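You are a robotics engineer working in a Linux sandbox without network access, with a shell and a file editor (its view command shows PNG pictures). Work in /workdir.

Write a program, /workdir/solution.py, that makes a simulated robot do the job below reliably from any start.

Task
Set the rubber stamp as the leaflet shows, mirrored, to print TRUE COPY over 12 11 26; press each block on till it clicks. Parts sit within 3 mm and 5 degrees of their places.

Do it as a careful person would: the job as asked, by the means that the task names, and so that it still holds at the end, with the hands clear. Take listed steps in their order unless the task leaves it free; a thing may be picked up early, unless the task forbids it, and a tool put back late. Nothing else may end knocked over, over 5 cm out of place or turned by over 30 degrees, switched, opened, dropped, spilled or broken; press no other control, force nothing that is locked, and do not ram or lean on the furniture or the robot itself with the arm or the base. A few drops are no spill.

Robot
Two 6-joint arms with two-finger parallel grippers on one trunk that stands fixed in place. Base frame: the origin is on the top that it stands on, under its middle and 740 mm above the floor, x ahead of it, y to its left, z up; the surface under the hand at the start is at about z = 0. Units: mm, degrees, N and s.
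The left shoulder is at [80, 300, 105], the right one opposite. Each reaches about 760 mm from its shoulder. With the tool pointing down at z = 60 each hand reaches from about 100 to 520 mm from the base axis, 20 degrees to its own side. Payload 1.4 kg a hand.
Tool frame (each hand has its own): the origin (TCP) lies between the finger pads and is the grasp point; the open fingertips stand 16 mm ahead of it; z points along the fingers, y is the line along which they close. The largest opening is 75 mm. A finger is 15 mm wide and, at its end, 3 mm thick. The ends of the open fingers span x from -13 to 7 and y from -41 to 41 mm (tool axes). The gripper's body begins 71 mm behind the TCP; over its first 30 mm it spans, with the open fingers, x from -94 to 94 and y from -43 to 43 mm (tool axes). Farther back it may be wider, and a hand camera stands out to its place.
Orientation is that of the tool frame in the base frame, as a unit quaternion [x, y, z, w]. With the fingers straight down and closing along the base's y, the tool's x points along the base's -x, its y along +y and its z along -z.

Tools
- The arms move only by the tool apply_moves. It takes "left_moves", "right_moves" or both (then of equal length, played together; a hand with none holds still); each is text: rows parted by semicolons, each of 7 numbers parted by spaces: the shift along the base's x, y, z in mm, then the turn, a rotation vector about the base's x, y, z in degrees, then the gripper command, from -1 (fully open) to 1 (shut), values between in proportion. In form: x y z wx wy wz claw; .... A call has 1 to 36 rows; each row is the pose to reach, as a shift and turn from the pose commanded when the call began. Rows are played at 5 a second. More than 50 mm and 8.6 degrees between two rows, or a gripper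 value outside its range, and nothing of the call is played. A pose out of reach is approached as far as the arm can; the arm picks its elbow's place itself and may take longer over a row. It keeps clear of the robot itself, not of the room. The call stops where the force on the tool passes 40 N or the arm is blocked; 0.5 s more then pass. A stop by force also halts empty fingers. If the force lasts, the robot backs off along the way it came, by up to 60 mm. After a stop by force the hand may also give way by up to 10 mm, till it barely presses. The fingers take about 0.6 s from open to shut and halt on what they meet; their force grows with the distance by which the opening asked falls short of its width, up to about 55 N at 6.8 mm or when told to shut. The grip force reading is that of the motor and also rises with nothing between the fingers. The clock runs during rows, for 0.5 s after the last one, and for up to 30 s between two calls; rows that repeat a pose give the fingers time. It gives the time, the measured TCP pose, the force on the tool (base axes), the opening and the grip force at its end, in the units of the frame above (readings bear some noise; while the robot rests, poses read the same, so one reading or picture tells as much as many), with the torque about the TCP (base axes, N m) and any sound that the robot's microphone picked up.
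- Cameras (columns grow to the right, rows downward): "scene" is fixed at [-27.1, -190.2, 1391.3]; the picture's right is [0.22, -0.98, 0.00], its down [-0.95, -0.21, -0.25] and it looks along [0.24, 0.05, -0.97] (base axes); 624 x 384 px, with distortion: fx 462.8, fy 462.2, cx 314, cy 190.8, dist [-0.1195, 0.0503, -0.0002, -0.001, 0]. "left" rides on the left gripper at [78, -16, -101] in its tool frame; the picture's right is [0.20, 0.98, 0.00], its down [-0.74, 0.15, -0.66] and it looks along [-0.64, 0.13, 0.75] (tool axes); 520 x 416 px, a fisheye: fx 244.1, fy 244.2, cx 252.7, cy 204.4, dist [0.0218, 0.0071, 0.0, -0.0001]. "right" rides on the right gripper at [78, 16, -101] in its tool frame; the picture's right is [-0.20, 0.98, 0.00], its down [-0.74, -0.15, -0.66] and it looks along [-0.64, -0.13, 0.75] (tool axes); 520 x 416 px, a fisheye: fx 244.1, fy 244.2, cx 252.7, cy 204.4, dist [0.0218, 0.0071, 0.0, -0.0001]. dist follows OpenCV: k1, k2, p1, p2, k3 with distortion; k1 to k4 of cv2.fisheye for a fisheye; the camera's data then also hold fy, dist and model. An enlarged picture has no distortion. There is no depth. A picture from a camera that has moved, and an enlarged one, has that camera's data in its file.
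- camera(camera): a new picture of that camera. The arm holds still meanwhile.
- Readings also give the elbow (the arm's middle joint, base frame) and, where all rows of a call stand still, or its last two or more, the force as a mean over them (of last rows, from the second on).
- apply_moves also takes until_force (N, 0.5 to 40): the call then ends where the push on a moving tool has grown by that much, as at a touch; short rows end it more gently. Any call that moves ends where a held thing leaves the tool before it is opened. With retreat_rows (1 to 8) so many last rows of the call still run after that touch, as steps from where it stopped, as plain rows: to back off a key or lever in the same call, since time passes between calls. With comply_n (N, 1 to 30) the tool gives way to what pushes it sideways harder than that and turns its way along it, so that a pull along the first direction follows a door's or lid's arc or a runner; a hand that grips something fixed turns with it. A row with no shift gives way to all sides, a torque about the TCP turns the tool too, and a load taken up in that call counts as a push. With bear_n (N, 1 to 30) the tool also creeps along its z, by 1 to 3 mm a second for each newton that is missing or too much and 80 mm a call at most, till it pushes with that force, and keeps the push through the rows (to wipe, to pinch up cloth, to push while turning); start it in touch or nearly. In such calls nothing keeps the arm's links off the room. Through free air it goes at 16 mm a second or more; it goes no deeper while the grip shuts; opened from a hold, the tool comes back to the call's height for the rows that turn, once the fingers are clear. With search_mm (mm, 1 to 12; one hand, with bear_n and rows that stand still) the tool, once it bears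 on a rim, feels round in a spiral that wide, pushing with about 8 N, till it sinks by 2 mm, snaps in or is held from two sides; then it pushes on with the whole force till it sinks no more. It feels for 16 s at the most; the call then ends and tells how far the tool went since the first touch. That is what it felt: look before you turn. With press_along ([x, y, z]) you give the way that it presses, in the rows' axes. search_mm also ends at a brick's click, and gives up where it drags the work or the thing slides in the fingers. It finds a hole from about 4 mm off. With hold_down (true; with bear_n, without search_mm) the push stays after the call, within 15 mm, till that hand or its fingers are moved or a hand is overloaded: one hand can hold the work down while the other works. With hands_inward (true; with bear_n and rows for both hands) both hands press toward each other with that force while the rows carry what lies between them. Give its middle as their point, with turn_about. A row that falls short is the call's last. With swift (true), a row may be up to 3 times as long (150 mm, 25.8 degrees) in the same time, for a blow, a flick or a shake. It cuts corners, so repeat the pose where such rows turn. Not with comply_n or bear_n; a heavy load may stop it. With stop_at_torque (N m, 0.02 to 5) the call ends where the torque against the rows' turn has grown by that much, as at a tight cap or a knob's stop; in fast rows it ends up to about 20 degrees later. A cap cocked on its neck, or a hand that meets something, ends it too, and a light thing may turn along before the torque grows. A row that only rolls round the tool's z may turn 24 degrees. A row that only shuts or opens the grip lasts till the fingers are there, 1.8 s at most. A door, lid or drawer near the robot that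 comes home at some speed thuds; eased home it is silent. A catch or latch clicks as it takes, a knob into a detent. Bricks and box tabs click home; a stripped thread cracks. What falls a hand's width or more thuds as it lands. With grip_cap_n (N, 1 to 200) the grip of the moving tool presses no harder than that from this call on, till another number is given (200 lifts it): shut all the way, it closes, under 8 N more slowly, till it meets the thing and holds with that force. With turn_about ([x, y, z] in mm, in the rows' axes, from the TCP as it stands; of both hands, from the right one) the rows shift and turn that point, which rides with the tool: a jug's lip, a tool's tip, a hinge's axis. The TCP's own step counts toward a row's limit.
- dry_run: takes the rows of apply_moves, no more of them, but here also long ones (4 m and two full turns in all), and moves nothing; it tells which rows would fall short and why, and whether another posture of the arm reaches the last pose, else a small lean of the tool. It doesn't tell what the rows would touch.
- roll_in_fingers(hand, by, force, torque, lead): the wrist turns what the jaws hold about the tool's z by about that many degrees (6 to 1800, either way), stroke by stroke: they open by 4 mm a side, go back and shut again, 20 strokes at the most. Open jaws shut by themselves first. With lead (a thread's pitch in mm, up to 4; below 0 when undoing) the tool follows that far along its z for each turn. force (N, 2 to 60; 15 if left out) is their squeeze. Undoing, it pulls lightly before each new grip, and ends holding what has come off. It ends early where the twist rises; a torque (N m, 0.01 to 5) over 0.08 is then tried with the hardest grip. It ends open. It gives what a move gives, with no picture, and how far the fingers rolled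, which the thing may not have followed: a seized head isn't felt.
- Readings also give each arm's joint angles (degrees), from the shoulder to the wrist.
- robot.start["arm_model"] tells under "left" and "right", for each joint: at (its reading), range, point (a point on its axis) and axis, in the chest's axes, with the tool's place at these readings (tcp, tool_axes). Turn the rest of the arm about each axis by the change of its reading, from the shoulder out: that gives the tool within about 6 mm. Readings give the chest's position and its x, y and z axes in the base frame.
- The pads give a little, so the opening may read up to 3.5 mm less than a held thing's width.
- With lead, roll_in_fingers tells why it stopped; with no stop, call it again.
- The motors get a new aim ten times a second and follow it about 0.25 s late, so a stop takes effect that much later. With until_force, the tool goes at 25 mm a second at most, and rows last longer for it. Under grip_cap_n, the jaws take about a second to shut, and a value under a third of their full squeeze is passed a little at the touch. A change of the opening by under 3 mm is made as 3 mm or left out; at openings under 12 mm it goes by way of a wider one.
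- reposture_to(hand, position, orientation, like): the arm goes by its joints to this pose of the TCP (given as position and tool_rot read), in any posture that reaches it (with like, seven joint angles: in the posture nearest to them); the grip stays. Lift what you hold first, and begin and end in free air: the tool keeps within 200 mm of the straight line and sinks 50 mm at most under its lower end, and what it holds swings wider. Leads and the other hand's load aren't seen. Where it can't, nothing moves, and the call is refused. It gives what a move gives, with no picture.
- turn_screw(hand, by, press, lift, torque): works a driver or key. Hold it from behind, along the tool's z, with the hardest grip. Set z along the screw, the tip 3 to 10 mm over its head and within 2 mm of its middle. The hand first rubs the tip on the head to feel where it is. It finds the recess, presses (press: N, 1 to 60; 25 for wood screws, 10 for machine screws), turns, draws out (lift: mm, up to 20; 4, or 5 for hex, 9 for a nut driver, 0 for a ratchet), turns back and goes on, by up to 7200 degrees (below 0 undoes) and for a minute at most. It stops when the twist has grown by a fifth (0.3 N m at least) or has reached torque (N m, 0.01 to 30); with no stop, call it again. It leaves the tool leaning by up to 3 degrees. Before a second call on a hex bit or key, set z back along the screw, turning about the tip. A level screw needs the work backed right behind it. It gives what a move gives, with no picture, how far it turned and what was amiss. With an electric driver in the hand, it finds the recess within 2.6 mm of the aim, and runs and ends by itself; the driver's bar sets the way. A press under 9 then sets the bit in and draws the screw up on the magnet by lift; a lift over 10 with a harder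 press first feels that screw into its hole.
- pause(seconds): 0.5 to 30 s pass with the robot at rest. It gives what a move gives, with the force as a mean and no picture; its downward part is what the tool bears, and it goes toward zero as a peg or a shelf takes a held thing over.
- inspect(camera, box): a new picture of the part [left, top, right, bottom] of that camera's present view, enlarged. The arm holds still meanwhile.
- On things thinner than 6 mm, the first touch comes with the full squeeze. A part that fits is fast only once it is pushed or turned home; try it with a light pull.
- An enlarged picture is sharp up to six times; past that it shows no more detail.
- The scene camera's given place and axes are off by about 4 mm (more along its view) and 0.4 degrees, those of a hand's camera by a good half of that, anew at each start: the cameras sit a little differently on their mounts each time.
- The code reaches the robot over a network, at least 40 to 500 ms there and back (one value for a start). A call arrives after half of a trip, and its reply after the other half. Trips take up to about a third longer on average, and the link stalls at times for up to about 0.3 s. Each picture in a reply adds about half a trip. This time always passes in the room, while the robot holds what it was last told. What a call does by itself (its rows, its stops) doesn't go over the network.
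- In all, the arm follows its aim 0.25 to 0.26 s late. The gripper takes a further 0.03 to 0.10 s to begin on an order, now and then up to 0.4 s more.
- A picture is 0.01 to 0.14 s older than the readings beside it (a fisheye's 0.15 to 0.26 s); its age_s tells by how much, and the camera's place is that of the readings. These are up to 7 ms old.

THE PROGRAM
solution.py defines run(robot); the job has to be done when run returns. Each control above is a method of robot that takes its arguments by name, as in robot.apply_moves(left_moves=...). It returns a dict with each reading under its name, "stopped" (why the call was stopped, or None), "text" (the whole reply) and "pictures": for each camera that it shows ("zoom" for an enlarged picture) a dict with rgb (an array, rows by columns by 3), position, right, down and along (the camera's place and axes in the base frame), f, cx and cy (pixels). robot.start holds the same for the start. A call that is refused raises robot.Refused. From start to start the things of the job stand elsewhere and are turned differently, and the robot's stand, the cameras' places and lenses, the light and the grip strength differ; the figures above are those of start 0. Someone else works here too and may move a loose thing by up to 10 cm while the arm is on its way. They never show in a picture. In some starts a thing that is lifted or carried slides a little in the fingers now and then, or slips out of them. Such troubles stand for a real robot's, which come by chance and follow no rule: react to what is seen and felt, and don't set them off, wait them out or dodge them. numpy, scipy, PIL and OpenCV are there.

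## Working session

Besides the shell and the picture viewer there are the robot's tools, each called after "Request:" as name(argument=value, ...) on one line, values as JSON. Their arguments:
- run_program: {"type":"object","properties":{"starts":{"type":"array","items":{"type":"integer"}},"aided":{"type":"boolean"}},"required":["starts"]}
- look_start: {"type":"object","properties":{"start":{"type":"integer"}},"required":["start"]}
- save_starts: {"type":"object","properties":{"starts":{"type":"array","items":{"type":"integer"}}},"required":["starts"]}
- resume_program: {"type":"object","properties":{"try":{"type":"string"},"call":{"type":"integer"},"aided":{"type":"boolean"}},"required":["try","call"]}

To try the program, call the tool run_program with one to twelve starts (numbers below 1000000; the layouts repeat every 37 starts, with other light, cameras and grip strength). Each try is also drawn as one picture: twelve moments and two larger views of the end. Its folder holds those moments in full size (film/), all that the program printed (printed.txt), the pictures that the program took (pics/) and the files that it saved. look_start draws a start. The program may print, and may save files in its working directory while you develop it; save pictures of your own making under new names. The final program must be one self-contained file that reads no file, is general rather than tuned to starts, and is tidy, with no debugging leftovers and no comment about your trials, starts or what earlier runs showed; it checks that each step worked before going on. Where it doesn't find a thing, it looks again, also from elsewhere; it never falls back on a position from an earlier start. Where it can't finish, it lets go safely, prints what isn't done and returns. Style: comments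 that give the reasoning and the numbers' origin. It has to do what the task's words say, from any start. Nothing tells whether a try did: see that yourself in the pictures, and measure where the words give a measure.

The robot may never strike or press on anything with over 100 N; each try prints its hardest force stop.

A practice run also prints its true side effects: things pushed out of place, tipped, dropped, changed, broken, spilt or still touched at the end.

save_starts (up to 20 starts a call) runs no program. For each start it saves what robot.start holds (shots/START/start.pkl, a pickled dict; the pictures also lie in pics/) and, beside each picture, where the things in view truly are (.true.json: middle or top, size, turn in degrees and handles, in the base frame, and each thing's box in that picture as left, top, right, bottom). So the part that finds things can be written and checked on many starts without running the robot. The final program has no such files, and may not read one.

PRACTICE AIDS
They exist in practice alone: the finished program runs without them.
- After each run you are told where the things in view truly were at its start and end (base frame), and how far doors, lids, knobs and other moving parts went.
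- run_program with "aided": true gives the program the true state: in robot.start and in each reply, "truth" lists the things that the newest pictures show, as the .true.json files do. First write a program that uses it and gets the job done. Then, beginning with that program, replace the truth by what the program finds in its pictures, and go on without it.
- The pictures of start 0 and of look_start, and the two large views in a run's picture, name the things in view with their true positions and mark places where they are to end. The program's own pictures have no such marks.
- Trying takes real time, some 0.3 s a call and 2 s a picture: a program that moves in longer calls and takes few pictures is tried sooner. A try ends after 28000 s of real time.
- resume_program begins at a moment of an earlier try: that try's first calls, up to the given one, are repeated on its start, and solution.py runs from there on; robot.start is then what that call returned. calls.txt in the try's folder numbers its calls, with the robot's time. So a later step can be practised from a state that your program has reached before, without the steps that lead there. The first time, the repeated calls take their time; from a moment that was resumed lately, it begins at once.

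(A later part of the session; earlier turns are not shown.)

```bash
cd /workdir/dev; wc -l p*.py; cat p5_arm.py
```

```text
   183 p1_geom.py
   286 p2_vision.py
   360 p3_find.py
   160 p4_room.py
   479 p5_arm.py
   212 p6_plan.py
   672 p7_job.py
    10 pics.py
    32 pnp.py
  2394 total
# ------------------------------------------------------------------------------------------------
# Calibration
# ------------------------------------------------------------------------------------------------

class Trouble(Exception):
    """A step did not work out; the message says which."""


class Calibration:
    """A Kalman filter for what separates the readings from the truth.

    For each arm: six joint offsets, the sag of joints 2 to 5 for 300 mm of lever, the shift and turn
    of the camera on its mount, and the shift and tilt of the arm's foot. Last come the mount's x, y
    and yaw, which tie the arms together.
    """
    # Usual values and spreads, from fitting this model to pictures of things in known places.
    USUAL = [0] * 6 + [0.4, 0.3, 0.9, 0.3] + [0] * 9 + [0, -0.85]
    SPREAD = [0.6, 0.7, 0.7, 2.5, 2.5, 2.5] + [0.5] * 4 + [2.2, 2.2, 3.5, 0.3, 0.3, 0.3] + [1, 1, 1.5, 0.4, 0.4]
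    FIRST = {'right': 0, 'left': len(USUAL)}

    def __init__(self):
        self.x = np.array(2 * self.USUAL + [0, 0, 0.0])
        self.P = np.diag(np.square(2 * self.SPREAD + [40, 40, 10.0]))

    def guess_mount(self, T):
        self.x[-3:] = T[0, 3], T[1, 3], yaw_of(T)
        self.P[-3:] = self.P[:, -3:] = 0
        self.P[-3:, -3:] = np.diag(np.square([40, 40, 10.0]))

    def loosen_mount(self):
        """The mount has a millimetre of play in its cradle."""
        self.P[-3:, -3:] += np.diag(np.square([0.4, 0.4, 0.2]))

    def mount(self):
        return flat(*self.x[-3:], PLATE_Z)

    def camera_error(self, side):
        return nudge(self.x[self.FIRST[side]:][10:16])

    def joint_error(self, side, q):
        """True less read joint angles."""
        x = self.x[self.FIRST[side]:]
        return x[:6] + np.r_[0, x[6:10], 0] * levers(q)

    def foot(self, side, home):
        """The error of the arm's foot. The readings are zeroed so that the hand's place is true at home."""
        x = self.x[self.FIRST[side]:]
        tilt = rot([x[19], x[20], 0])
        read, true = forward(side, [home, home + self.joint_error(side, home)])[:, :3, 3]
        return pose(tilt, read - tilt @ true + x[16:19])

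    def learn(self, side, miss, covariance):
        """Changes the estimate so that miss() comes near zero. An unlikely measurement is left out."""
        first = self.FIRST[side]
        self.P[first:first + 6, first:first + 6] += np.eye(6) * 0.03 ** 2   # lets it follow the posture
        before = self.x.copy()
        for _ in range(3):
            r = miss()
            J = np.zeros((len(r), len(self.x)))
            for k in [*range(first, first + len(self.USUAL)), -3, -2, -1]:
                self.x[k] += 0.01
                J[:, k] = (miss() - r) / 0.01
                self.x[k] -= 0.01
            weight = np.linalg.inv(J @ self.P @ J.T + covariance)
            surprise = r + J @ (before - self.x)
            self.x = before - self.P @ J.T @ weight @ surprise
        note('   learn', side, surprise, round(surprise @ weight @ surprise, 1)) #dev
        if surprise @ weight @ surprise > 25 + 2 * len(r):
            self.x = before
            return False
        self.P = self.P - self.P @ J.T @ weight @ J @ self.P
        self.P = (self.P + self.P.T) / 2
        return True


# ------------------------------------------------------------------------------------------------
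# One arm with its camera. Joint angles are as the robot reads them; poses are true ones unless named read.
# ------------------------------------------------------------------------------------------------

WIDE_OPEN = 75.0
OPEN = 35.0         # leaves 8 mm on each side of a block, and keeps the fingers off the other row
REST = np.array([0, -30, 95, 80, 90, 0.0])      # drawn back over its own foot, the hand 270 mm up
GRIP_FORCE = 35.0
HOVER = 32.0        # height over a grip from which it is looked at; a held block clears the others there
# Degrees by which friction holds a joint behind its command, and how that grows with 300 mm of lever.
DRAG = np.array([0.28, 0.33, 0.5, 0.42, 0.45, 0.42])
DRAG_BY_LOAD = np.array([0, 0.45, 0, 0, 0, 0])
# The joints act as springs of 80 and 10 N m to the radian (force readings against lag); here in N mm a degree.
STIFFNESS = 1000 * np.radians([80, 80, 80, 10, 10, 10])
SHOULDER, WRIST = np.array([0, 1, 0, 0, 0, 0]), np.array([0, 0, 0, 1, 1, 0])


def hand(tip, heading, lean):
    """Tool poses with the fingers' ends at tip and the camera on the side of heading.

    A positive lean lowers the camera, a negative one the far end of the fingers' rail.
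    """
    R = spin(2, heading) @ spin(1, lean) @ np.diag([1.0, -1.0, -1.0])
    return pose(R, tip - R @ TIP)


class Arm:
    def __init__(self, robot, side, calibration, room):
        self.robot, self.side, self.calibration, self.room = robot, side, calibration, room
        self.other = None
        self.opening = OPEN             # as ordered
        self.load = None                # the block in the fingers
        self.held = None                # its pose in the camera's frame
        self.origin = None              # the tool's pose where it was taken
        self.clicked = False            # it has clicked home
        self.in_step = True             # self.aim is known to be what the robot counts its rows from
        self.way_back = None            # joint angles from just before it was held back, while it is so
        self.lens = robot.start['pictures'][side]
        self.take(robot.start)
        self.home = self.aim = self.q
        self.drag = DRAG.copy()
        self.given_eye = inv(self.read) @ camera_pose(self.lens)

    def take(self, reply):
        side = self.side
        self.read = pose(Rotation.from_quat(reply[side + '_tool_rot']).as_matrix(), reply[side + '_position'])
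        # The angles come rounded to 0.1 degrees, worth 0.7 mm at the hand; its position refines them.
        q = np.delete(reply[side + '_joint angles'], 2)
        J = jacobian(side, q)
        self.q = q + J.T @ np.linalg.solve(J @ J.T + 4 * np.eye(3), (self.read - forward(side, q))[:3, 3])
        self.width = reply[side + '_width']
        self.force = np.array(reply[side + '_wrist_force']) #dev
        self.listen(reply)

    def listen(self, reply):
        self.clicked |= self.load is not None and any(word in str(reply.get('heard')) for word in ('snap', 'click'))

    @property
    def T(self):
        return self.forward(self.q)

    @property
    def eye(self):
        return self.given_eye @ self.calibration.camera_error(self.side)

    @property
    def grip(self):
        """The tool's pose in the frame of the held block."""
        return inv(self.eye @ self.held)

    @property
    def carried(self):
        """The held block's pose."""
        return self.T @ self.eye @ self.held

    @property
    def root(self):
        return ARM_ROOT * [1, SIDES[self.side], 1]

    @property
    def resting(self):
        return np.abs(self.q - REST).max() < 5

    def error(self, q):
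        return self.calibration.joint_error(self.side, q)

    def forward(self, q):
        return self.calibration.foot(self.side, self.home) @ forward(self.side, q + self.error(q))

    def inverse(self, T):
        true = inverse(self.side, inv(self.calibration.foot(self.side, self.home)) @ T)
        return true - self.error(true - self.error(true))

    def joint_room(self, q):
        return np.minimum(joint_room(q), joint_room(q + self.error(q)))

    def read_balls(self, q, width=OPEN):
        """Centres and radii: first the limbs, then the hand."""
        T, joints = chain(self.side, q)
        shares = np.maximum(1 - np.abs(LIMBS[:, :1] - np.arange(5)), 0)
        own = hand_balls(self.side, width)
        return np.concatenate([shares @ joints, place(T, own[:, :3])], -2), np.r_[LIMBS[:, 1], own[:, 3]]

    def balls(self, q, width=OPEN):
        centres, radii = self.read_balls(q + self.error(q), width)
        return place(self.calibration.foot(self.side, self.home), centres), radii

    def guard_clearance(self, q):
        """How far the robot's own guard, which goes by the readings, is from holding the arm back."""
        centres, radii = self.read_balls(q)
        radii[[len(LIMBS) - 1, -1]] = 44, 11    # it makes more of the wrist's motor and less of the camera
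        # The first two balls sit on the arm's own foot; from the tenth on they can fold against the upper arm.
        folded = (norm(centres[:, 9:, None] - centres[:, None, :4]) - radii[:4]).min(-1) - 8
        return np.minimum((guard_distance(centres[:, 2:]) - radii[2:]).min(1), (folded - radii[9:]).min(1))

    def clearance(self, q, without=None, loaded=False):
        """The least distance of arm, hand and load from everything else, for rows of joint angles.

        The other arm counts as at rest, for that is where it goes before this one moves.
        """
        centres, radii = self.balls(q)
        if loaded:
            centres = np.concatenate([centres, place(self.forward(q), TIP + 2 * UP)[:, None]], 1)
            radii = np.r_[radii, 12.0]
        # The guard wants up to 35 mm more between the arms than these balls do.
        d = np.minimum(self.room.distance(centres[:, 2:], without, 75),
                       ball_distance(centres[:, 2:], *self.other.balls(REST)) - 35)
        return np.minimum((d - radii[2:]).min(1), self.guard_clearance(q))

    # Moving

    @property
    def lead(self):
        """By how much each joint's command is ahead of its reading."""
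        return self.aim - self.q

    def play(self, aims, **options):
        """One call that commands these rows of joint angles."""
        way = [self.aim]
        # The last row is given twice, so that the arm is at rest before any picture is exposed.
        for aim in np.clip([*aims, aims[-1]], JOINT_MIN, JOINT_MAX):
            if np.any(np.greater(apart(*forward(self.side, [way[-1], aim])), (48, 8.3))):    # too much for one row
                way.append((way[-1] + aim) / 2)
            way.append(aim)
        aims = way[1:]
        before, claw = forward(self.side, self.aim), 1 - 2 * self.opening / WIDE_OPEN
        rows = [[*(T - before)[:3, 3], *rotvec(T[:3, :3] @ before[:3, :3].T), claw] for T in forward(self.side, aims)]
        text = '; '.join(' '.join(f'{value:.3f}' for value in row) for row in rows)
        try:
            reply = self.robot.apply_moves(**{self.side + '_moves': text}, **options)
        except self.robot.Refused as refusal:
            self.in_step = False
            raise Trouble(f'a move of the {self.side} arm was refused: {refusal}')
        way, self.aim = np.array([self.q, *aims]), aims[-1]
        for arm in (self, self.other):
            arm.take(reply)
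            # After a stop both arms go on from about where they are, and so does one that could not follow.
            if reply['stopped'] or arm.side + ' hand out of reach' in reply['text']:
                arm.aim, arm.in_step = arm.q, False
        if self.side + ' hand out of reach' not in reply['text']:
            self.way_back = None
        elif self.way_back is None:
            self.way_back = way[max(norm(way - self.q).argmin() - 2, 0)]
        note('   play', self.side, len(rows), options, 'lead', self.lead, 'F', self.force, 'w', self.width, reply['stopped'] or '') #dev
        if 'out of reach' in reply['text']: note('   SHORT', [v for k, v in reply.items() if 'out of reach' in k]) #dev
        if reply['stopped']:
            raise Trouble(f'the {self.side} arm {reply["stopped"]}')

    def ease(self, *aims):
        """Takes the command through these joint angles in small steps."""
        self.play([row for a, b in zip([self.aim, *aims], aims)
                   for row in np.linspace(a, b, int(np.abs(b - a).sum() / 4) + 2)[1:]])

    def reposture(self, q):
        """Goes by the joints to angles that are near by. Tells whether the robot did."""
        T = forward(self.side, q)
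        try:
            reply = self.robot.reposture_to(
                hand=self.side, position=T[:3, 3].tolist(), like=np.insert(q, 2, 0).tolist(),
                orientation=Rotation.from_matrix(T[:3, :3]).as_quat().tolist())
        except self.robot.Refused:
            note('   reposture refused', q - self.q) #dev
            return False
        self.take(reply)
        self.in_step = not reply.get('stopped') and np.abs(self.q - q).max() < 4
        self.aim = q if self.in_step else self.q
        note('   in step', self.in_step, q - self.q) #dev
        return self.in_step

    def fall_in_step(self):
        """Rows count from the robot's last command. If that is in doubt, this sets it anew (in free air)."""
        if not self.in_step and not self.among_things():
            self.reposture(self.q)

    def get_clear(self):
        """Lifts the hand from among the things. At a joint's end or at the guard, rows may not move it at all."""
        if self.way_back is not None:
            for q in (self.way_back, self.lifted(self.q, 10), self.lifted(self.q, HOVER, 15)):
                if self.reposture(np.clip(q, JOINT_MIN + 3, JOINT_MAX - 3)):
                    break
            self.way_back = None
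        for _ in range(2):
            if self.among_things():
                self.rise()
        self.fall_in_step()

    def among_things(self):
        return self.room.distance(place(self.T, TIP[None]))[0] < 18

    def friction(self, q):
        return self.drag + DRAG_BY_LOAD * np.abs(levers(q))

    def go_through(self, rows):
        """Plays rows of joint angles. Each joint's command runs ahead by what its friction will keep back."""
        lead, before, run, aims = self.lead, self.q, np.zeros(6), []
        for q in rows:
            move = q - before
            needed = np.sign(move) * self.friction(q)
            # Too small a lead is made up at once. A larger one has shown itself needed, and only fades.
            short = (needed - lead) * move > 0
            lead = lead + (needed - lead) * np.where(short, ramp(np.abs(move), 0.02, 0.12), ramp(np.abs(move), 0, 5))
            run = np.where(run * move > 0, run, 0) + move
            aims.append(q + lead)
            before = q
        self.play(aims)
        note('     miss', self.q - rows[-1], (self.T - self.forward(rows[-1]))[:3, 3]) #dev
        if apart(self.T, self.forward(rows[-1]))[0] > 25:
            self.in_step = False
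            raise Trouble(f'the {self.side} arm fell short of its aim')
        if self.in_step and np.abs(self.q - rows[-1]).max() < 1.5:
            self.drag += 0.15 * np.where(np.abs(run) > 4, self.lead * np.sign(run) - self.friction(self.q), 0)

    def follow(self, path, steps):
        """Plays a finely spaced path of joint angles, with rows so many mm apart at each of its points."""
        poses = forward(self.side, path)
        shifts = norm(np.diff(poses[:, :3, 3], axis=0))
        turns = norm(rotvec(poses[1:, :3, :3] @ np.swapaxes(poses[:-1, :3, :3], 1, 2)))
        # A row may have 50 mm and 8.6 degrees; what is left over here is room for the leads.
        effort = np.maximum.reduce([shifts / steps[1:], turns / 5.5, np.abs(np.diff(path, axis=0)).max(1) / 7])
        done = np.r_[0, np.cumsum(effort + 1e-9)]
        marks = np.linspace(0, done[-1], int(done[-1]) + 2)[1:]
        rows = np.stack([np.interp(marks, done, joint) for joint in path.T], 1)
        for part in np.array_split(rows, len(rows) // 30 + 1):
            self.go_through(part)

    def slide(self, *goals, step=12.0):
        """Straight lines through the given poses."""
        poses, start = [self.T], self.T
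        for goal in goals:
            turn = rotvec(goal[:3, :3] @ start[:3, :3].T)
            shares = np.linspace(0, 1, int(norm(goal[:3, 3] - start[:3, 3]) / 4 + norm(turn)) + 2)[1:, None]
            poses += list(pose(rot(shares * turn) @ start[:3, :3], start[:3, 3] + shares * (goal - start)[:3, 3]))
            start = goal
        path = self.inverse(np.array(poses))
        if self.joint_room(path[-1]) < -1 or np.isnan(path).any():
            raise Trouble(f'a pose is out of the {self.side} arm\'s reach')
        self.follow(path, np.full(len(path), step))

    def settle(self, point, aim, within, joints=1):
        """Friction leaves the hand 1 to 4 mm off. This brings a point of it nearer to an aim (x, y and maybe z).

        joints: ones for those that may turn.
        """
        for attempt in range(4):
            miss = aim - place(self.T, point)[:len(aim)]
            note('     settle', attempt, round(norm(miss), 1), miss) #dev
            if not within < norm(miss) < 8 or attempt == 3:     # more than 8 mm is not friction's doing
                return norm(miss)
            move = np.linalg.pinv(jacobian(self.side, self.q, point)[:len(aim)] * joints) @ miss
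            # A joint under its whole lead creeps on when others move, so the first try slackens them all.
            lead = np.maximum(self.lead * np.sign(move) * (attempt > 0), 0.6 * self.friction(self.q))
            self.ease(self.q + move + np.where(np.abs(move) > 0.04, np.sign(move) * lead, self.lead / 3))

    def dip(self, depth):
        """Lowers or raises the hand by the shoulder alone, while friction holds the other joints still.

        The shoulder is as high as the mount, so there this moves the fingers straight down or up.
        """
        turn = -depth / jacobian(self.side, self.q, TIP)[2, 1]
        self.ease(*(self.q + SHOULDER * (share * turn + np.sign(turn) * self.friction(self.q)) for share in (0.5, 1)))

    def bear(self, point, force):
        """Presses straight down at a point of the tool: each joint is led by just the torque that this takes."""
        self.ease(self.q - np.degrees(force * jacobian(self.side, self.q, point)[2]) / STIFFNESS)

    def lifted(self, q, up, out=0, spare=4):
        """Joint angles with the hand higher up and farther out, and so many degrees to spare in each joint."""
        T = self.forward(q)
        angles = self.inverse(shifted(T, up * UP + out * unit((T[:3, 3] - self.root) * [1, 1, 0])))
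        # Where the wrist cannot keep the hand's lean, the shoulder swings the whole arm up.
        return angles if self.joint_room(angles) > spare else q + [0, (out - up) / 6, -out / 4, 0, 0, 0]

    def rise(self, height=HOVER):
        self.follow(np.linspace(self.q, self.lifted(self.q, height, spare=0), 12), np.full(12, 12.0))

    def escapes(self, q):
        """Ways out from among the things, as lists of joint angles: up, up and outward, or drawn back."""
        ways = [[self.lifted(q, up)] for up in (0, 30, 70, 120, 180)]
        ways += [[self.lifted(q, 20), self.lifted(q, up, out)] for up, out in ((50, 60), (110, 130), (100, -70))]
        return ways + [[self.lifted(q, up), np.r_[q[0], shoulder, REST[2:5], q[5]]]
                       for up, shoulder in ((40, -30), (120, -10))]

    def route(self, start, goal, loaded):
        """A clear way between joint angles, as short as may be, and how long its rows may be; or None."""
        ways = [np.array([start, *a, *b[::-1], goal]) for a in self.escapes(start) for b in self.escapes(goal)]
        best, widest = None, -99
        for corners in sorted(ways, key=lambda way: norm(np.diff(way, axis=0) * [5, 5, 4, 2, 2, 1]).sum()):
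            if self.joint_room(corners).min() < min(3, self.joint_room(corners[[0, -1]]).min() - 0.1):
                continue
            path = np.concatenate([np.linspace(a, b, int(np.abs(b - a).max() / 2) + 2)
                                   for a, b in zip(corners, corners[1:])])
            room = self.clearance(path, loaded=loaded)
            gone = np.r_[0, np.cumsum(norm(np.diff(forward(self.side, path)[:, :3, 3], axis=0)))]
            # 12 mm cover the lag of a moving arm; near its ends the way may be as tight as they are.
            need = np.minimum(12, np.minimum(room[0] + 0.1 * gone, room[-1] + 0.1 * (gone[-1] - gone)) - 2)
            spare = (room - need).min()
            if spare > widest and room.min() > min(room[0], room[-1], 4) - 2:
                steps = np.clip(np.minimum(10 + room, 12 + 0.6 * np.minimum(gone, gone[-1] - gone)), 12, 34)
                best, widest = (path, steps), spare
            if widest >= 0:
                break
        return best

    def travel(self, goal):
        """Goes to joint angles by a clear way, once the other arm has drawn back."""
        if goal is not REST:
            self.other.travel(REST)
        elif self.resting:
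            return
        way = self.route(self.q, goal, self.load is not None)
        if way is None:
            raise Trouble(f'there is no clear way for the {self.side} arm')
        self.fall_in_step()
        self.follow(*way)
        self.fall_in_step()

    def fingers(self, opening):
        self.opening = opening
        self.play([self.aim] * 2, grip_cap_n=GRIP_FORCE)

    # Seeing

    def picture(self, box):
        reply = self.robot.inspect(camera=self.side, box=[int(round(edge)) for edge in box])
        self.listen(reply)
        picture = reply['pictures']['zoom']
        view = View(picture, np.eye(4))
        view.in_eye = inv(self.read @ self.given_eye) @ camera_pose(picture)
        view.camera = self.T @ self.eye @ view.in_eye
        self.cover(view, 1 + 2 * math.sqrt(np.diag(self.calibration.P)[Calibration.FIRST[self.side] + 10]))
        return view

    def cover(self, view, grow):
        """Marks the robot in a view of this arm's camera."""
        centres, radii = self.other.balls(self.other.q)
        view.covered = (draw_hand(view, self.side, self.T, self.width, grow)
                        | draw_balls(view, centres[:len(LIMBS)], radii[:len(LIMBS)], 10)
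                        | draw_hand(view, self.other.side, self.other.T, self.other.width, 15))

    def zoom(self, points):
        """An enlarged picture that takes in these points."""
        pixels = lens_pixels(self.lens, place(inv(self.T @ self.eye), points))
        size = np.array(self.lens['rgb'].shape[1::-1])
        half = np.clip(np.ptp(pixels, axis=0).max() / 2 + 4, 44, 160)       # 44: enlarged six times
        middle = np.clip((pixels.min(0) + pixels.max(0)) / 2, half, size - half)
        return self.picture([*(middle - half), *(middle + half)])

    def learn(self, view, fit, miss, rows):
        """Lets a fit correct the calibration and the view; gives the fit's corrected pose."""
        seen = view.in_eye @ inv(view.camera) @ fit.T
        # The model of the joints leaves about 0.8 mm and 0.3 degrees unexplained.
        covariance = (fit.covariance + np.diag(np.square([0.8, 0.8, 0.8, 0.3, 0.3, 0.3])))[np.ix_(rows, rows)]
        agreed = self.calibration.learn(self.side, lambda: miss(self.T @ self.eye @ seen), covariance)
        view.camera = self.T @ self.eye @ view.in_eye
        self.room.mount = self.calibration.mount()
        return self.T @ self.eye @ seen, agreed

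    def learn_mount(self, view, fit):
        return self.learn(view, fit, lambda T: twist(inv(self.calibration.mount()) @ T), range(6))

    def learn_table(self, view, fit):
        """A block that lies on the table tells the camera's height and lean."""
        up = np.abs(fit.T[2, :3]).argmax()
        i, j = (up + 1) % 3, (up + 2) % 3
        sense = np.sign(fit.T[2, up])

        def miss(T):
            return sense * np.array([T[2, 3] - BLOCK[up], math.degrees(T[2, j]), -math.degrees(T[2, i])])
        return self.learn(view, fit, miss, [up, 3 + i, 3 + j])[0]

    def learn_fingertips(self):
        """The open fingers' ends tell where the camera sits on the hand. Gives how many were found."""
        tips = np.array([(3.9, sense * (self.width / 2 + 1.2), 16.4) for sense in (1, -1)])
        view = self.zoom(place(self.T, (tips[:, None] + 12 * CORNERS).reshape(-1, 3)))
        found = 0
        for tip in tips:
            pixel = find_fingertip(view, place(self.T, tip), place(self.T, tip * [1, 1.04, 0]))
            if pixel is not None:
                def miss():
                    view.camera = self.eye @ view.in_eye
                    return (view.pixels(tip) - pixel) / view.scale(tip)
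                found += self.calibration.learn(self.side, miss, np.eye(2) * 0.4 ** 2)
                view.camera = self.T @ self.eye @ view.in_eye
        return found
```

```bash
cd /workdir/dev; cat p7_job.py
```

```text
# ------------------------------------------------------------------------------------------------
# The job
# ------------------------------------------------------------------------------------------------

CELLS = grid(np.arange(-125, 726, 25), np.arange(-675, 676, 25), [0])   # the table within reach
CELLS = CELLS[np.abs(norm(np.abs(CELLS[:, :2] - [ARM_ROOT[0], 0]) + [0, ARM_ROOT[1]]) - 350) < 290]
GAP = 16 - 2 * BLOCK[0]         # between neighbours in a word
# A push fit takes up to 25 N, and friction keeps back 3 to 5. More than is needed could unseat the mount.
PRESS_FORCES = (14, 19, 23, 26, 29, 31)
WHOLE = (52, 0, 468, 416)       # the largest square of a hand camera's picture
WIDE = (100, 0, 410, 310)       # the part of it that the gripper leaves free


def catch(offset):
    """How likely the socket is to slip over its stud from so far off: it does from about 1 mm."""
    return 0.9 * np.exp(-(np.abs(offset) ** 3).sum(-1))


class Job:
    def __init__(self, robot):
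        self.robot = robot
        self.room, self.calibration = Room(), Calibration()
        self.arms = [Arm(robot, side, self.calibration, self.room) for side in SIDES]
        self.arms[0].other, self.arms[1].other = self.arms[::-1]
        self.unseen = np.ones(len(CELLS))           # falls each time a cell has been in view
        self.bare = np.zeros(len(CELLS), bool)      # the cell has shown the table's colour
        self.interest = np.ones(len(CELLS))
        self.current = None                         # the block that is being worked on
        self.searches = 0                           # wide looks since a block was last lost
        self.ready = False
        self.shaken = False                         # a step has broken off, and the hands may be anywhere
        self.sightings = []                         # of mount and leaflet, not yet followed up; the best is last
        self.overview = None                        # the scene camera's
        self.scene_error = np.zeros(3)

    # Getting to know the room

    def scene(self, part=(0, 0, 1, 1)):
        """A view of the scene camera; part is in shares of its picture."""
        size = self.robot.start['pictures']['scene']['rgb'].shape[1::-1]
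        box = [int(edge) for edge in np.multiply(part, size * 2)]
        picture = self.robot.inspect(camera='scene', box=box)['pictures']['zoom']
        view = View(picture, shifted(camera_pose(picture), self.scene_error))
        view.covered = draw_balls(view, MAST[:-3, :3], MAST[:-3, 3], 3)
        for arm in self.arms:
            centres, radii = arm.balls(arm.q, arm.width)
            view.covered |= draw_balls(view, centres[:len(LIMBS)], radii[:len(LIMBS)], 8)
            view.covered |= draw_hand(view, arm.side, arm.T, arm.width, 12)
        return view

    def sight_stand(self):
        """Lets all three cameras look for mount and leaflet, since the arms may hide them from the fixed one."""
        views = [self.scene()]
        for arm in self.arms:
            arm.learn_fingertips()
            arm.travel(REST)
        self.room.mount = self.room.leaflet = None
        self.overview = Sighting([*views, self.scene()])
        sightings = [self.overview]
        for arm in self.arms:
            arm.travel(REST + [CHANCE.uniform(32, 48), 0, 0, 0, 0, 0])      # swung inward, still high over everything
            arm.learn_fingertips()
            sightings.append(Sighting([arm.picture(WHOLE)]))

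        def merit(sighting):
            """What the cameras agree on counts most."""
            return sum(other.score for other in sightings if other.agrees(sighting.mount)), sighting.score
        self.sightings = sorted((sighting for sighting in sightings if sighting.score > 0.03), key=merit)

    def calibrate(self, arm):
        """Looks at the studs from postures that differ much in the wrist. Gives how many looks showed them."""
        used, good = [], 0
        while good < 4 and len(used) < (8 if good else 4):
            q, costs = viewpoints(arm, self.room.mount[:3, 3], (90, 140, 200, 270), 35 if good < 2 else 20)
            if not len(q):
                break
            spread = norm((q[:, None] - np.array(used or [REST])) * [1, 1, 1, 1.5, 1.5, 0.5]).min(1)
            used.append(q[np.argmin(costs - (np.minimum(spread, 70) / 25 if used else 0))])
            arm.travel(used[-1])
            doubt = 8 if good > 1 else 20 if good else 60
            view = arm.zoom(place(self.room.mount, CORNERS * [*PLATE + doubt, 0]))
            mount = search_studs(view, self.room.mount)
            if mount is None:
                continue
            for _ in range(2):
                fit = fit_mount(view, mount, self.room.filled, (20, 20, 20, 6, 6, 6))
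                mount = fit.T
            note('calib', arm.side, used[-1], round(fit.support, 2), round(fit.length)) #dev
            if fit.support > 0.6:
                if (inv(self.room.mount) @ mount)[0, 0] < 0:
                    self.calibration.guess_mount(flat(*mount[:2, 3], yaw_of(mount)))
                good += arm.learn_mount(view, fit)[1]
        note('calibrated', arm.side, self.calibration.x[Calibration.FIRST[arm.side]:][:16], self.calibration.x[-3:]) #dev
        return good

    def obstacles(self):
        leaflet = [(self.room.leaflet @ SHEET @ pose(p=(0, 148, 0)), np.array([215, 152, 5.0])),
                   (self.room.leaflet, np.array([215, 100, 8.0]))]
        return self.room.stand_boxes() + leaflet + [(pose(p=arm.root), np.array([45, 45, 105.0])) for arm in self.arms]

    def sweep(self, view):
        """Brings the list of loose blocks up to date with a view; gives the patch of each that it shows."""
        room = self.room
        known = view.outline(place(room.leaflet, LEAFLET), 4 * view.scale(room.leaflet[:3, 3]))
        known |= view.outline(place(room.mount, grid([-79, 79], [-37, 37], [0, 20])))
        known |= draw_balls(view, MAST[:8, :3], MAST[:8, 3], 0)
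        reach = max(620, 1.6 * view.eye[2])
        seen = view.shows(CELLS, 10) & (norm(CELLS - view.eye) < reach)
        seen &= ~hidden(view.eye, CELLS + UP, self.obstacles())
        table = view.sample(view.table, view.pixels(CELLS[seen, None] + grid([0, -8, 8], [0, -8, 8], [0]))) > 0.5
        # Where something else than table shows, a block may have gone unnoticed against it.
        self.unseen[seen] *= np.where(table.all(1), 0.1, 0.55)
        self.bare[seen] |= table[:, 0] & (norm(CELLS[seen] - view.eye) < 620)
        patches = {}
        for point, pixels in find_blobs(view, ~known):
            distance = norm(point - view.eye)
            if norm(CELLS - point).min() > 40 or distance > reach + 30:
                continue
            # A place is good to about a fortieth of the distance that it was seen from.
            near = [b for b in room.blocks
                    if b not in patches and norm(b.at - point) < 13 + (distance + b.seen_from) / 40]
            block = min(near, key=lambda b: norm(b.at - point), default=None)
            if block is None:
                block = Block(point, distance)
                room.blocks.append(block)
                note('   new block', point, round(distance)) #dev
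            elif not block.known and distance < max(block.seen_from, 300):
                block.T[:3, 3], block.seen_from = point, distance
            patches[block] = pixels
        for block in [b for b in room.blocks if b not in patches and norm(b.at - view.eye) < 330]:
            probes = block.at + grid(*[np.linspace(-1, 1, 5)] * 3) * [*[3 + block.seen_from / 50] * 2, 4]
            if view.shows(probes, 4).all() and view.sample(view.table, view.pixels(probes)).mean() > 0.9:
                note('   block gone', block.at, block.glyph) #dev
                self.forget(block)
        return patches

    def forget(self, block):
        """A block is not where it was. It will not be far, so the search starts anew from there."""
        if block in self.room.blocks:
            self.room.blocks.remove(block)
        if block.real:
            self.unseen[:] = np.maximum(self.unseen, np.exp(-(norm(CELLS - block.at) / 250) ** 2))
            self.interest = 0.02 + np.exp(-(norm(CELLS - block.at) / 150) ** 2)
            self.searches = 0
        else:
            self.unseen[norm(CELLS - block.at) < 110] += 0.3

    def missing(self):
        return len(PLACES) - len(self.room.filled) - sum(b.real or not b.failures for b in self.room.blocks)

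    def survey(self):
        """One more wide look, from where it shows most of the table that has not been seen."""
        best = (0, None, None, None)
        weights = self.unseen * self.interest
        for arm in self.arms:
            q = np.array([(swing, *posture, 90, roll) for swing in range(-100, 141, 20) for roll in (-90, 0, 90)
                          for posture in ((-32, 68, 80), (-8, 75, 82), (18, 92, 82), (40, 118, 60))], float)
            q = q[arm.clearance(q) > 25]
            for angles, camera in zip(q, arm.forward(q) @ arm.eye):
                pixels = lens_pixels(arm.lens, place(inv(camera), CELLS))
                framed = (np.abs(pixels - [255, 110]) < [140, 100]).all(1)      # in WIDE and above the fingers
                shown = np.nonzero(framed & (norm(CELLS - camera[:3, 3]) < 560))[0]
                gain = weights[shown][~hidden(camera[:3, 3], CELLS[shown] + UP, self.obstacles())].sum()
                gain /= 1 + np.abs(angles - arm.q).max() / 400
                if gain > best[0]:
                    best = gain, arm, angles, shown
        gain, arm, angles, shown = best
        if arm is None:
            raise Trouble('there is no room for a wide look')
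        note('survey', arm.side, angles, round(gain, 1), 'missing', self.missing()) #dev
        self.unseen[shown] *= 0.7
        arm.travel(angles)
        self.sweep(arm.picture(WIDE))

    def peer(self):
        """A near look at the likeliest spot, for a block that wide looks cannot tell from what is next to it."""
        weights = self.unseen * self.interest * (self.room.distance(CELLS + 30 * UP) > 0)
        close = norm(CELLS[:, None] - CELLS) < 55
        cell = np.argmax((close @ weights) * (close @ self.bare))      # only where some table has been seen
        self.unseen[close[cell]] *= 0.3
        note('peer', CELLS[cell]) #dev
        arm = self.approach(CELLS[cell], (140, 200), 1)
        if arm is not None:
            self.sweep(arm.zoom(CELLS[cell] + CORNERS * [90, 90, 0]))

    def look_over_stand(self):
        """A block may lie close beside the stand, or have fallen on it."""
        room = self.room
        view, fit = self.view_mount(room.mount[:3, 3], 50, self.searches > 1)
        self.sweep(view)
        point = find_on_mount(view, fit.T, room.filled, room.screens(None)) if fit.support > 0.45 else None
        if point is not None and all(norm(b.at - point) > 20 for b in room.blocks):
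            note('   new block on the mount', point) #dev
            room.blocks.append(Block(point, norm(point - view.eye)))

    def search(self):
        """Wide looks find most blocks. For the last ones, the scene camera and near looks take turns with them."""
        self.searches += 1
        if self.searches % 8 == 1:
            self.look_over_stand()
        elif self.searches % 16 == 7:
            for arm in self.arms:
                arm.travel(REST)
            note('scene tiles') #dev
            for left, top in grid([0, 0.31, 0.62], [0, 0.44]):
                self.sweep(self.scene((left, top, left + 0.38, top + 0.56)))
        elif self.searches > 8 and self.searches % 3:
            self.peer()
        else:
            self.survey()

    def get_ready(self):
        """Goes by the best sighting that is left. It holds only if studs and leaflet then show from near."""
        if not self.sightings:
            self.sight_stand()
        if not self.sightings:
            raise Trouble('the mount and its leaflet were not found')
        room, sighting = self.room, self.sightings.pop()
        room.mount, room.leaflet = sighting.mount, sighting.leaflet
        self.calibration.guess_mount(room.mount)
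        near, far = sorted(self.arms, key=lambda arm: norm(arm.root - room.mount[:3, 3]))
        if self.calibrate(near) < 2:
            raise Trouble('the studs are not where the mount seemed to be')
        self.calibrate(far)     # if it cannot get near the studs, the blocks on the table calibrate it
        self.place_leaflet(sighting.leaflet_score)
        # The fixed camera's given pose puts things 10 to 30 mm off; the mount tells which way.
        self.scene_error = (room.mount - self.overview.mount)[:3, 3] * self.overview.agrees(room.mount)
        self.interest = 0.05 + np.exp(-(norm(CELLS - room.mount[:3, 3]) / 330) ** 2)
        self.ready = True

    def place_leaflet(self, best):
        """A sighting leaves the leaflet 30 mm or more in doubt; a calibrated hand camera mostly does better.

        best: its score so far. In plain view it scores over 0.5, from the side about 0.4, and other things 0.3.
        """
        for arm in sorted(self.arms, key=lambda arm: -np.abs(arm.q - REST).max()):
            leaflet = self.room.leaflet
            q = grid(range(-40, 81, 10), (-30, -10), [85], [60], [90], [0])
            q = q[arm.clearance(q) > 40]
            if not len(q):
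                continue
            offs = [np.abs(lens_pixels(arm.lens, place(inv(camera) @ leaflet, LEAFLET)) - [255, 130]).max()
                    for camera in arm.forward(q) @ arm.eye]
            arm.travel(q[np.argmin(offs)])
            view = arm.picture(WIDE)
            found, score = find_leaflet([view], (*leaflet[:2, 3], yaw_of(leaflet)), (108, 108, 20))
            note('leaflet', found[:3, 3], yaw_of(found), score) #dev
            if score > min(best, 0.5):
                self.room.leaflet, best = found, score
            if score > 0.5:
                self.sweep(view)
                return
        if best < 0.35:
            raise Trouble('the leaflet is not where it seemed to be')

    # Handling one block

    def approach(self, point, distances, chance, unlike=None):
        """Takes a hand to where its camera sees a point well, if need be from another side than the view unlike.

        Gives that arm, or None if neither can.
        """
        options = []
        for arm in self.arms:
            q, costs = viewpoints(arm, point, distances, 10)
            reach = norm(point[:2] - arm.root[:2])
            costs = costs + np.abs(q - arm.q).max(1, initial=0) / 120 + abs(reach - 300) / 200
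            costs += chance * CHANCE.random(len(q))     # after a failure, from another side
            if unlike is not None and len(q):
                costs += 12 * unit(place(arm.forward(q), arm.eye[:3, 3]) - point) @ unit(unlike.eye - point)
            options += [(cost, arm, angles) for cost, angles in zip(costs, q)]
        if not options:
            return None
        _, arm, angles = min(options, key=lambda option: option[0])
< truncated lines 275-391 >
...d |= view.outline(place(arm.carried, CORNERS * (BLOCK + 4)))
        self.sweep(view)
        if any(norm(block.at - rest[:3, 3]) < 22 for block in self.room.blocks):
            raise Trouble('the place for a block is no longer free')
        put = tool @ inv(arm.grip)
        goal = shifted(tool, np.clip(on_table(put[:3, :3])[2, 3] - put[2, 3], -3, 15) * UP)
        arm.slide(shifted(goal, 5 * UP))
        arm.slide(shifted(goal, -1.0 * UP), step=4)
        note('   down', (arm.T - goal)[:3, 3], 'up', arm.carried[2, :3]) #dev
        self.let_go(arm, rest)

    def put_back(self, arm):
        """Puts the load down as it was taken, in its old place or the nearest free one."""
        block = arm.load
        grip = Grip(arm, inv(block.T) @ arm.origin)
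        spots = self.spots(block)
        rests = flat(*spots[np.argsort(norm(spots - block.at[:2]))[:120]].T, 0) @ on_table(block.level[:3, :3])
        gaps = norm(rests[:, None, :3, 3] - np.array([b.at for b in self.room.blocks] + [1e4 * UP])).min(1)
        costs = (norm(rests[:, :3, 3] - block.at) + 20 * np.maximum(2 - grip.clearance(rests, None), 0)
                 + 1000 * ((gaps < 24) | (grip.joint_room(rests) < 3))
                 + 15 * block.failures * CHANCE.random(len(rests)))
        self.put_down(arm, rests[costs.argmin()] @ grip.T, rests[costs.argmin()])

    # Setting a block

    def see_mount(self, arm, index, boxes):
        """A picture of the fingers and of the mount round one place, and the mount's pose as it shows it."""
        room = self.room
        around = place(room.mount, np.clip(STUDS[index] * [1, 0, 0] + CORNERS * [45, 30, 0], -70, 70) + 8 * UP)
        view = arm.zoom(np.concatenate([around, place(arm.T, TIP + 13 * CORNERS)]))
        fit = fit_mount(view, room.mount, room.filled, (2.5, 2.5, 2, 0.7, 0.7, 0.9), 7.0, boxes)
        note('   mount', round(fit.support, 2), round(fit.length), twist(inv(room.mount) @ fit.T), np.sqrt(np.diag(fit.covariance))) #dev
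        if fit.support < 0.5 or fit.length < 60:
            raise Trouble('the mount is not plain to see')
        self.calibration.loosen_mount()
        return view, arm.learn_mount(view, fit)[0]

    def offer(self, arm, index, aside):
        """Steers the load from over its place to 4 mm over its stud. Gives that place's pose and the doubt about it.

        It goes down so many mm aside, clear of its neighbour, and only then moves up to it.
        """
        arm.travel(arm.inverse(self.room.mount @ shifted(seat(index), [-aside, 0, 36]) @ arm.grip))
        view, mount = self.see_mount(arm, index, block_boxes(arm.carried))
        before = arm.carried #dev
        doubt = self.measure_load(arm, view) + np.eye(2)
        home = mount @ seat(index)
        grip = Grip(arm, arm.grip)
        note('   off', twist(inv(home) @ arm.carried), 'tip', place(arm.grip, TIP), 'reach', round(finger_reach(arm.grip), 1)) #dev
        self.info = dict(index=index, side=arm.side, eye=place(inv(arm.carried), view.eye), prior=twist(inv(arm.carried) @ before), cov=doubt, call=len(_LOG), pecks=[]) #dev
        if grip.joint_room(home, 9) < 1 or grip.clearance(home, None, (25,))[0] < -3 \
                or aside and finger_reach(arm.grip) > 9 + arm.load.failures:
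            raise Trouble('the block sits badly in the fingers')
        way = ((-aside, 0, 25), (-aside, 0, 11), (-aside / 7, 0, 10))
        arm.slide(*(home @ pose(p=point) @ arm.grip for point in way), step=6)
        return home, doubt

    def peck(self, arm, home, aim):
        """Sets the load down lightly at an aim in its place's frame. Gives from where, and at what height it rests."""
        foot = place(inv(arm.grip), -BLOCK[2] * UP)
        arm.settle(foot, place(home, [*aim, -BLOCK[2]])[:2], 0.4, WRIST)
        above = place(inv(home) @ arm.T, foot) + BLOCK[2] * UP
        arm.dip(above[2] + 1)
        note('   peck', aim, above, place(inv(home) @ arm.T, foot) + BLOCK[2] * UP, arm.force) #dev
        self.info['pecks'].append((aim, above, place(inv(home) @ arm.T, foot) + BLOCK[2] * UP, twist(inv(home) @ arm.carried))) #dev
        return above[:2], place(inv(home) @ arm.T, foot)[2] + BLOCK[2]

    def press(self, arm):
        """Presses harder and harder till there is a click, and eases off again."""
        touching, middle = arm.q, inv(arm.grip)[:3, 3]
        for force in PRESS_FORCES:
            if not arm.clicked:
                arm.bear(middle, force)
                note('   bear', force, arm.force, place(arm.T, middle) - place(arm.forward(touching), middle)) #dev
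                self.info['force'] = force #dev
        arm.ease(touching)

    def fit_on(self, arm, index, aside):
        """Feels for the stud, at the likeliest spots first, and presses the load on it."""
        home, doubt = self.offer(arm, index, aside)
        spots = grid(np.arange(-7, 7.1, 0.5), np.arange(-4, 4.1, 0.5))
        chance = (1 + (spots @ np.linalg.inv(doubt) * spots).sum(1) / 6) ** -4
        heights, level = [], 4.2
        for _ in range(12):
            aim = spots[np.argmax(catch(spots[:, None] - spots) @ chance)]
            at, height = self.peck(arm, home, aim)
            # On the stud's top a block is 6 mm above its place; with its socket over the stud, about 2.
            heights.append(height)
            if not arm.clicked and height < max(level, np.median(heights) - 2.5):
                self.press(arm)
                level = min(level, height - 2.5 * (len(heights) > 3))
            if arm.clicked:
                return
            if height > 14:
                break           # it has come down on its neighbour
            chance *= (1 - catch(spots - at)) * (1 - 0.3 * catch(spots - aim))
            if aside:
                # The block cannot have been inside its neighbour; if it fell short, it may well have met it.
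                overlap = at[0] - spots[:, 0] - GAP
                chance *= 1 - 0.9 * ramp(overlap, 0.5, 1.5)
                if aim[0] - at[0] > 0.8:
                    chance *= 0.15 + np.exp(-(overlap / 0.8) ** 2)
            arm.dip(height - 12)
        arm.rise()

    def leave_set(self, arm):
        """Lets go of a block that has clicked, before any other move: the mount would come up with it."""
        arm.load, arm.clicked = None, False
        self.room.filled.add(len(self.room.filled))
        arm.fingers(OPEN)

    def set_block(self, block, grip, index):
        arm, room = grip.arm, self.room
        self.pick(block, grip)
        for aside in (6, 9):
            if not arm.clicked:
                self.fit_on(arm, index, aside * has_neighbour(index))
        if not arm.clicked:
            raise Trouble('a block did not go on its stud')
        self.info['seated'] = twist(inv(room.mount @ seat(index)) @ arm.carried) #dev
        self.leave_set(arm)
        arm.rise()
        note('SET', index, block.glyph, grip.arm.side, grip.heading, grip.lean, 'pecks', len(self.info['pecks']), 'force', self.info.get('force', 0)) #dev
        _SETS.append(dict(self.info, lean=grip.lean, heading=grip.heading)) #dev
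        if not shows_type(*self.see_mount(arm, index, []), index) and self.proofread([index]).get(index) == 'is empty':
            room.filled.remove(index)
            block.T = room.mount @ seat(index)
            self.forget(block)
            raise Trouble('a block that clicked has not stayed on its stud')

    def view_mount(self, middle, around, chance):
        """A view of the whole mount and so many mm around it, and the mount's fit in that view."""
        room, arm = self.room, self.approach(middle, (90 + around, 140 + around, 200 + around), chance)
        if arm is None:
            raise Trouble('the mount cannot be looked at')
        view = arm.zoom(place(room.mount, CORNERS * [*PLATE + around, 20]))
        return view, fit_mount(view, room.mount, room.filled, (3, 3, 2, 0.7, 0.7, 1), 7.0)

    def proofread(self, indices):
        """Looks at these places, from several sides if need be. Tells what is amiss with each that is not right."""
        room, faults = self.room, dict.fromkeys(indices, 'could not be seen')
        for attempt in range(5):
            middle = place(room.mount, STUDS[list(faults)].mean(0) + 2 * BLOCK[2] * UP)
            view, fit = self.view_mount(middle, 0, attempt)
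            note('   proof', list(faults), round(fit.support, 2), round(fit.length)) #dev
            for index in list(faults):
                face = place(fit.T @ seat(index), grid(range(-5, 6), range(-7, 8), [BLOCK[2]]))
                if shows_type(view, fit.T, index):
                    del faults[index]
                elif fit.support > 0.5 and view.shows(face).all():
                    red = view.sample(view.red, view.pixels(face)).any()
                    faults[index] = 'does not look right' if red else 'is empty'
            if not faults:
                break
        return faults

    # The whole

    def spots(self, block):
        """Places on the table with bare table all round them."""
        bare = CELLS[self.bare, :2]
        ringed = (norm(bare[:, None] - bare) < 40).sum(1) >= 8
        return np.array([*bare[ringed & (bare[:, 0] > 90)], *[block.at[:2]] * (not block.stray)])

    def next_block(self, glyph):
        """The block to work on: one that is in the way, else one with this glyph, else one not yet read."""
        loose = self.room.blocks
        blocks = ([b for b in loose if b.at[2] > PLATE_Z and b.failures < 10]
                  or [b for b in loose if b.glyph == glyph] or [b for b in loose if b.glyph is None])
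        block = min(blocks, key=lambda b: (b.failures, b is not self.current, b.at[1]), default=None)
        return next((b for b in loose if block and norm(b.at - block.at) < 30 and b.failures < block.failures), block)

    def advance(self):
        """One step toward filling the next place."""
        room, index = self.room, len(self.room.filled)
        block = self.next_block(PLACES[index][0])
        # A missing block may be in the arm's way, so it is looked for a while even if it is not needed yet.
        if self.missing() > 0 and self.searches < (min(8 + 10 * block.failures, 45) if block else 45):
            self.current = None
            self.search()
            return
        if block is None:
            for other in room.blocks:
                other.fresh, other.glyph = False, None
            self.searches, self.unseen[:] = 0, 1
            raise Trouble(f'no block with the {PLACES[index][0]} was found')
        self.current = block
        if not block.fresh:
            self.look_at(block)
            return
        final = setting_grips(self.arms, room.mount, index)
        grips = usable(final, block) if block.glyph == PLACES[index][0] else []
        if grips:
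            self.set_block(block, grips[0], index)
            return
        plan = plan_carry(self.arms, block, self.spots(block), final)
        if plan is None:
            block.tried = []
            raise Trouble('there is no way to take a block')
        grip, put, rest = plan
        self.pick(block, grip)
        self.put_down(grip.arm, put @ grip.T, rest)
        block.tried, block.failures, block.carries = [], 0, block.carries + 1

    def recover(self):
        """Leaves both hands empty, open and clear of things."""
        for arm in self.arms:
            if arm.load is not None:
                arm.fingers(0.0)
                if arm.clicked:
                    self.leave_set(arm)
                elif arm.width < 10:    # it has slipped out
                    note('LOST', arm.T[:3, 3], place(inv(self.room.mount), arm.T[:3, 3])) #dev
                    arm.load.T = flat(*arm.T[:2, 3], 0)
                    self.forget(arm.load)
                    arm.load = None
            if arm.load is None and arm.opening != OPEN:
                arm.fingers(OPEN)
            arm.get_clear()
            if arm.load is not None:
                self.put_back(arm)

    def persist(self, step, done, troubles=6, steps=300):
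        """Repeats a step till its aim is reached, and recovers from what goes wrong, but only so many times."""
        last = 'the steps led nowhere'
        while not done():
            if len(_LOG) > 1700 and steps < 250: raise Trouble('too many calls') #dev
            if not troubles or not steps:
                raise Trouble(last)
            steps -= 1
            try:
                if self.shaken:
                    self.recover()
                self.shaken = False
                step()
            # A picture that shows nothing of what was expected can leave a fit without a solution.
            except (Trouble, self.robot.Refused, ValueError, cv2.error) as trouble:
                note('TROUBLE', trouble, '' if isinstance(trouble, Trouble) else traceback.format_exc()) #dev
                last, block, self.shaken = str(trouble), self.current, True
                troubles -= block is None or block.real     # finding that a patch is no block does not count
                if block is not None:
                    block.failures, block.fresh = block.failures + 1, False

    def work(self):
        """Does the job, and gives what the last look finds amiss."""
        room, reports = self.room, []
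        self.persist(self.get_ready, lambda: self.ready, 9)
        while len(room.filled) < len(PLACES):
            count = len(room.filled)
            self.persist(self.advance, lambda: len(room.filled) > count, 30)
        self.persist(lambda: reports.append(self.proofread(range(len(PLACES)))), lambda: reports)
        return reports[0]

    def leave(self):
        """Puts down what is held and draws both arms back."""
        self.current, self.shaken = None, True
        try:
            self.persist(self.recover, lambda: all(arm.load is None for arm in self.arms))
        except Trouble:
            # No free place can be reached, so the block is set down on whatever is under it.
            for arm in (arm for arm in self.arms if arm.load is not None):
                gap = self.room.distance(arm.carried[None, :3, 3], reach=400)[0]
                arm.slide(shifted(arm.T, min(BLOCK[2] - gap, 0) * UP))
                self.let_go(arm, arm.carried)
        for arm in sorted(self.arms, key=lambda arm: -np.abs(arm.q - REST).max()):
            self.persist(lambda: arm.travel(REST), lambda: arm.resting)


def run(robot):
    job = Job(robot)
    try:
        faults = job.work()
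        for index, fault in faults.items():
            print(f'Not done: place {index + 1}, for the {PLACES[index][0]}, {fault}.')
        if not faults:
            print('The stamp is set: all 14 blocks have clicked home and read right.')
    except Trouble as trouble:
        print(f'Not done: {trouble}. Still to set:', *(glyph for glyph, *_ in PLACES[len(job.room.filled):]))
    try:
        job.leave()
    except Trouble as trouble:
        print(f'Not done: the arms are not drawn back, as {trouble}.')
```

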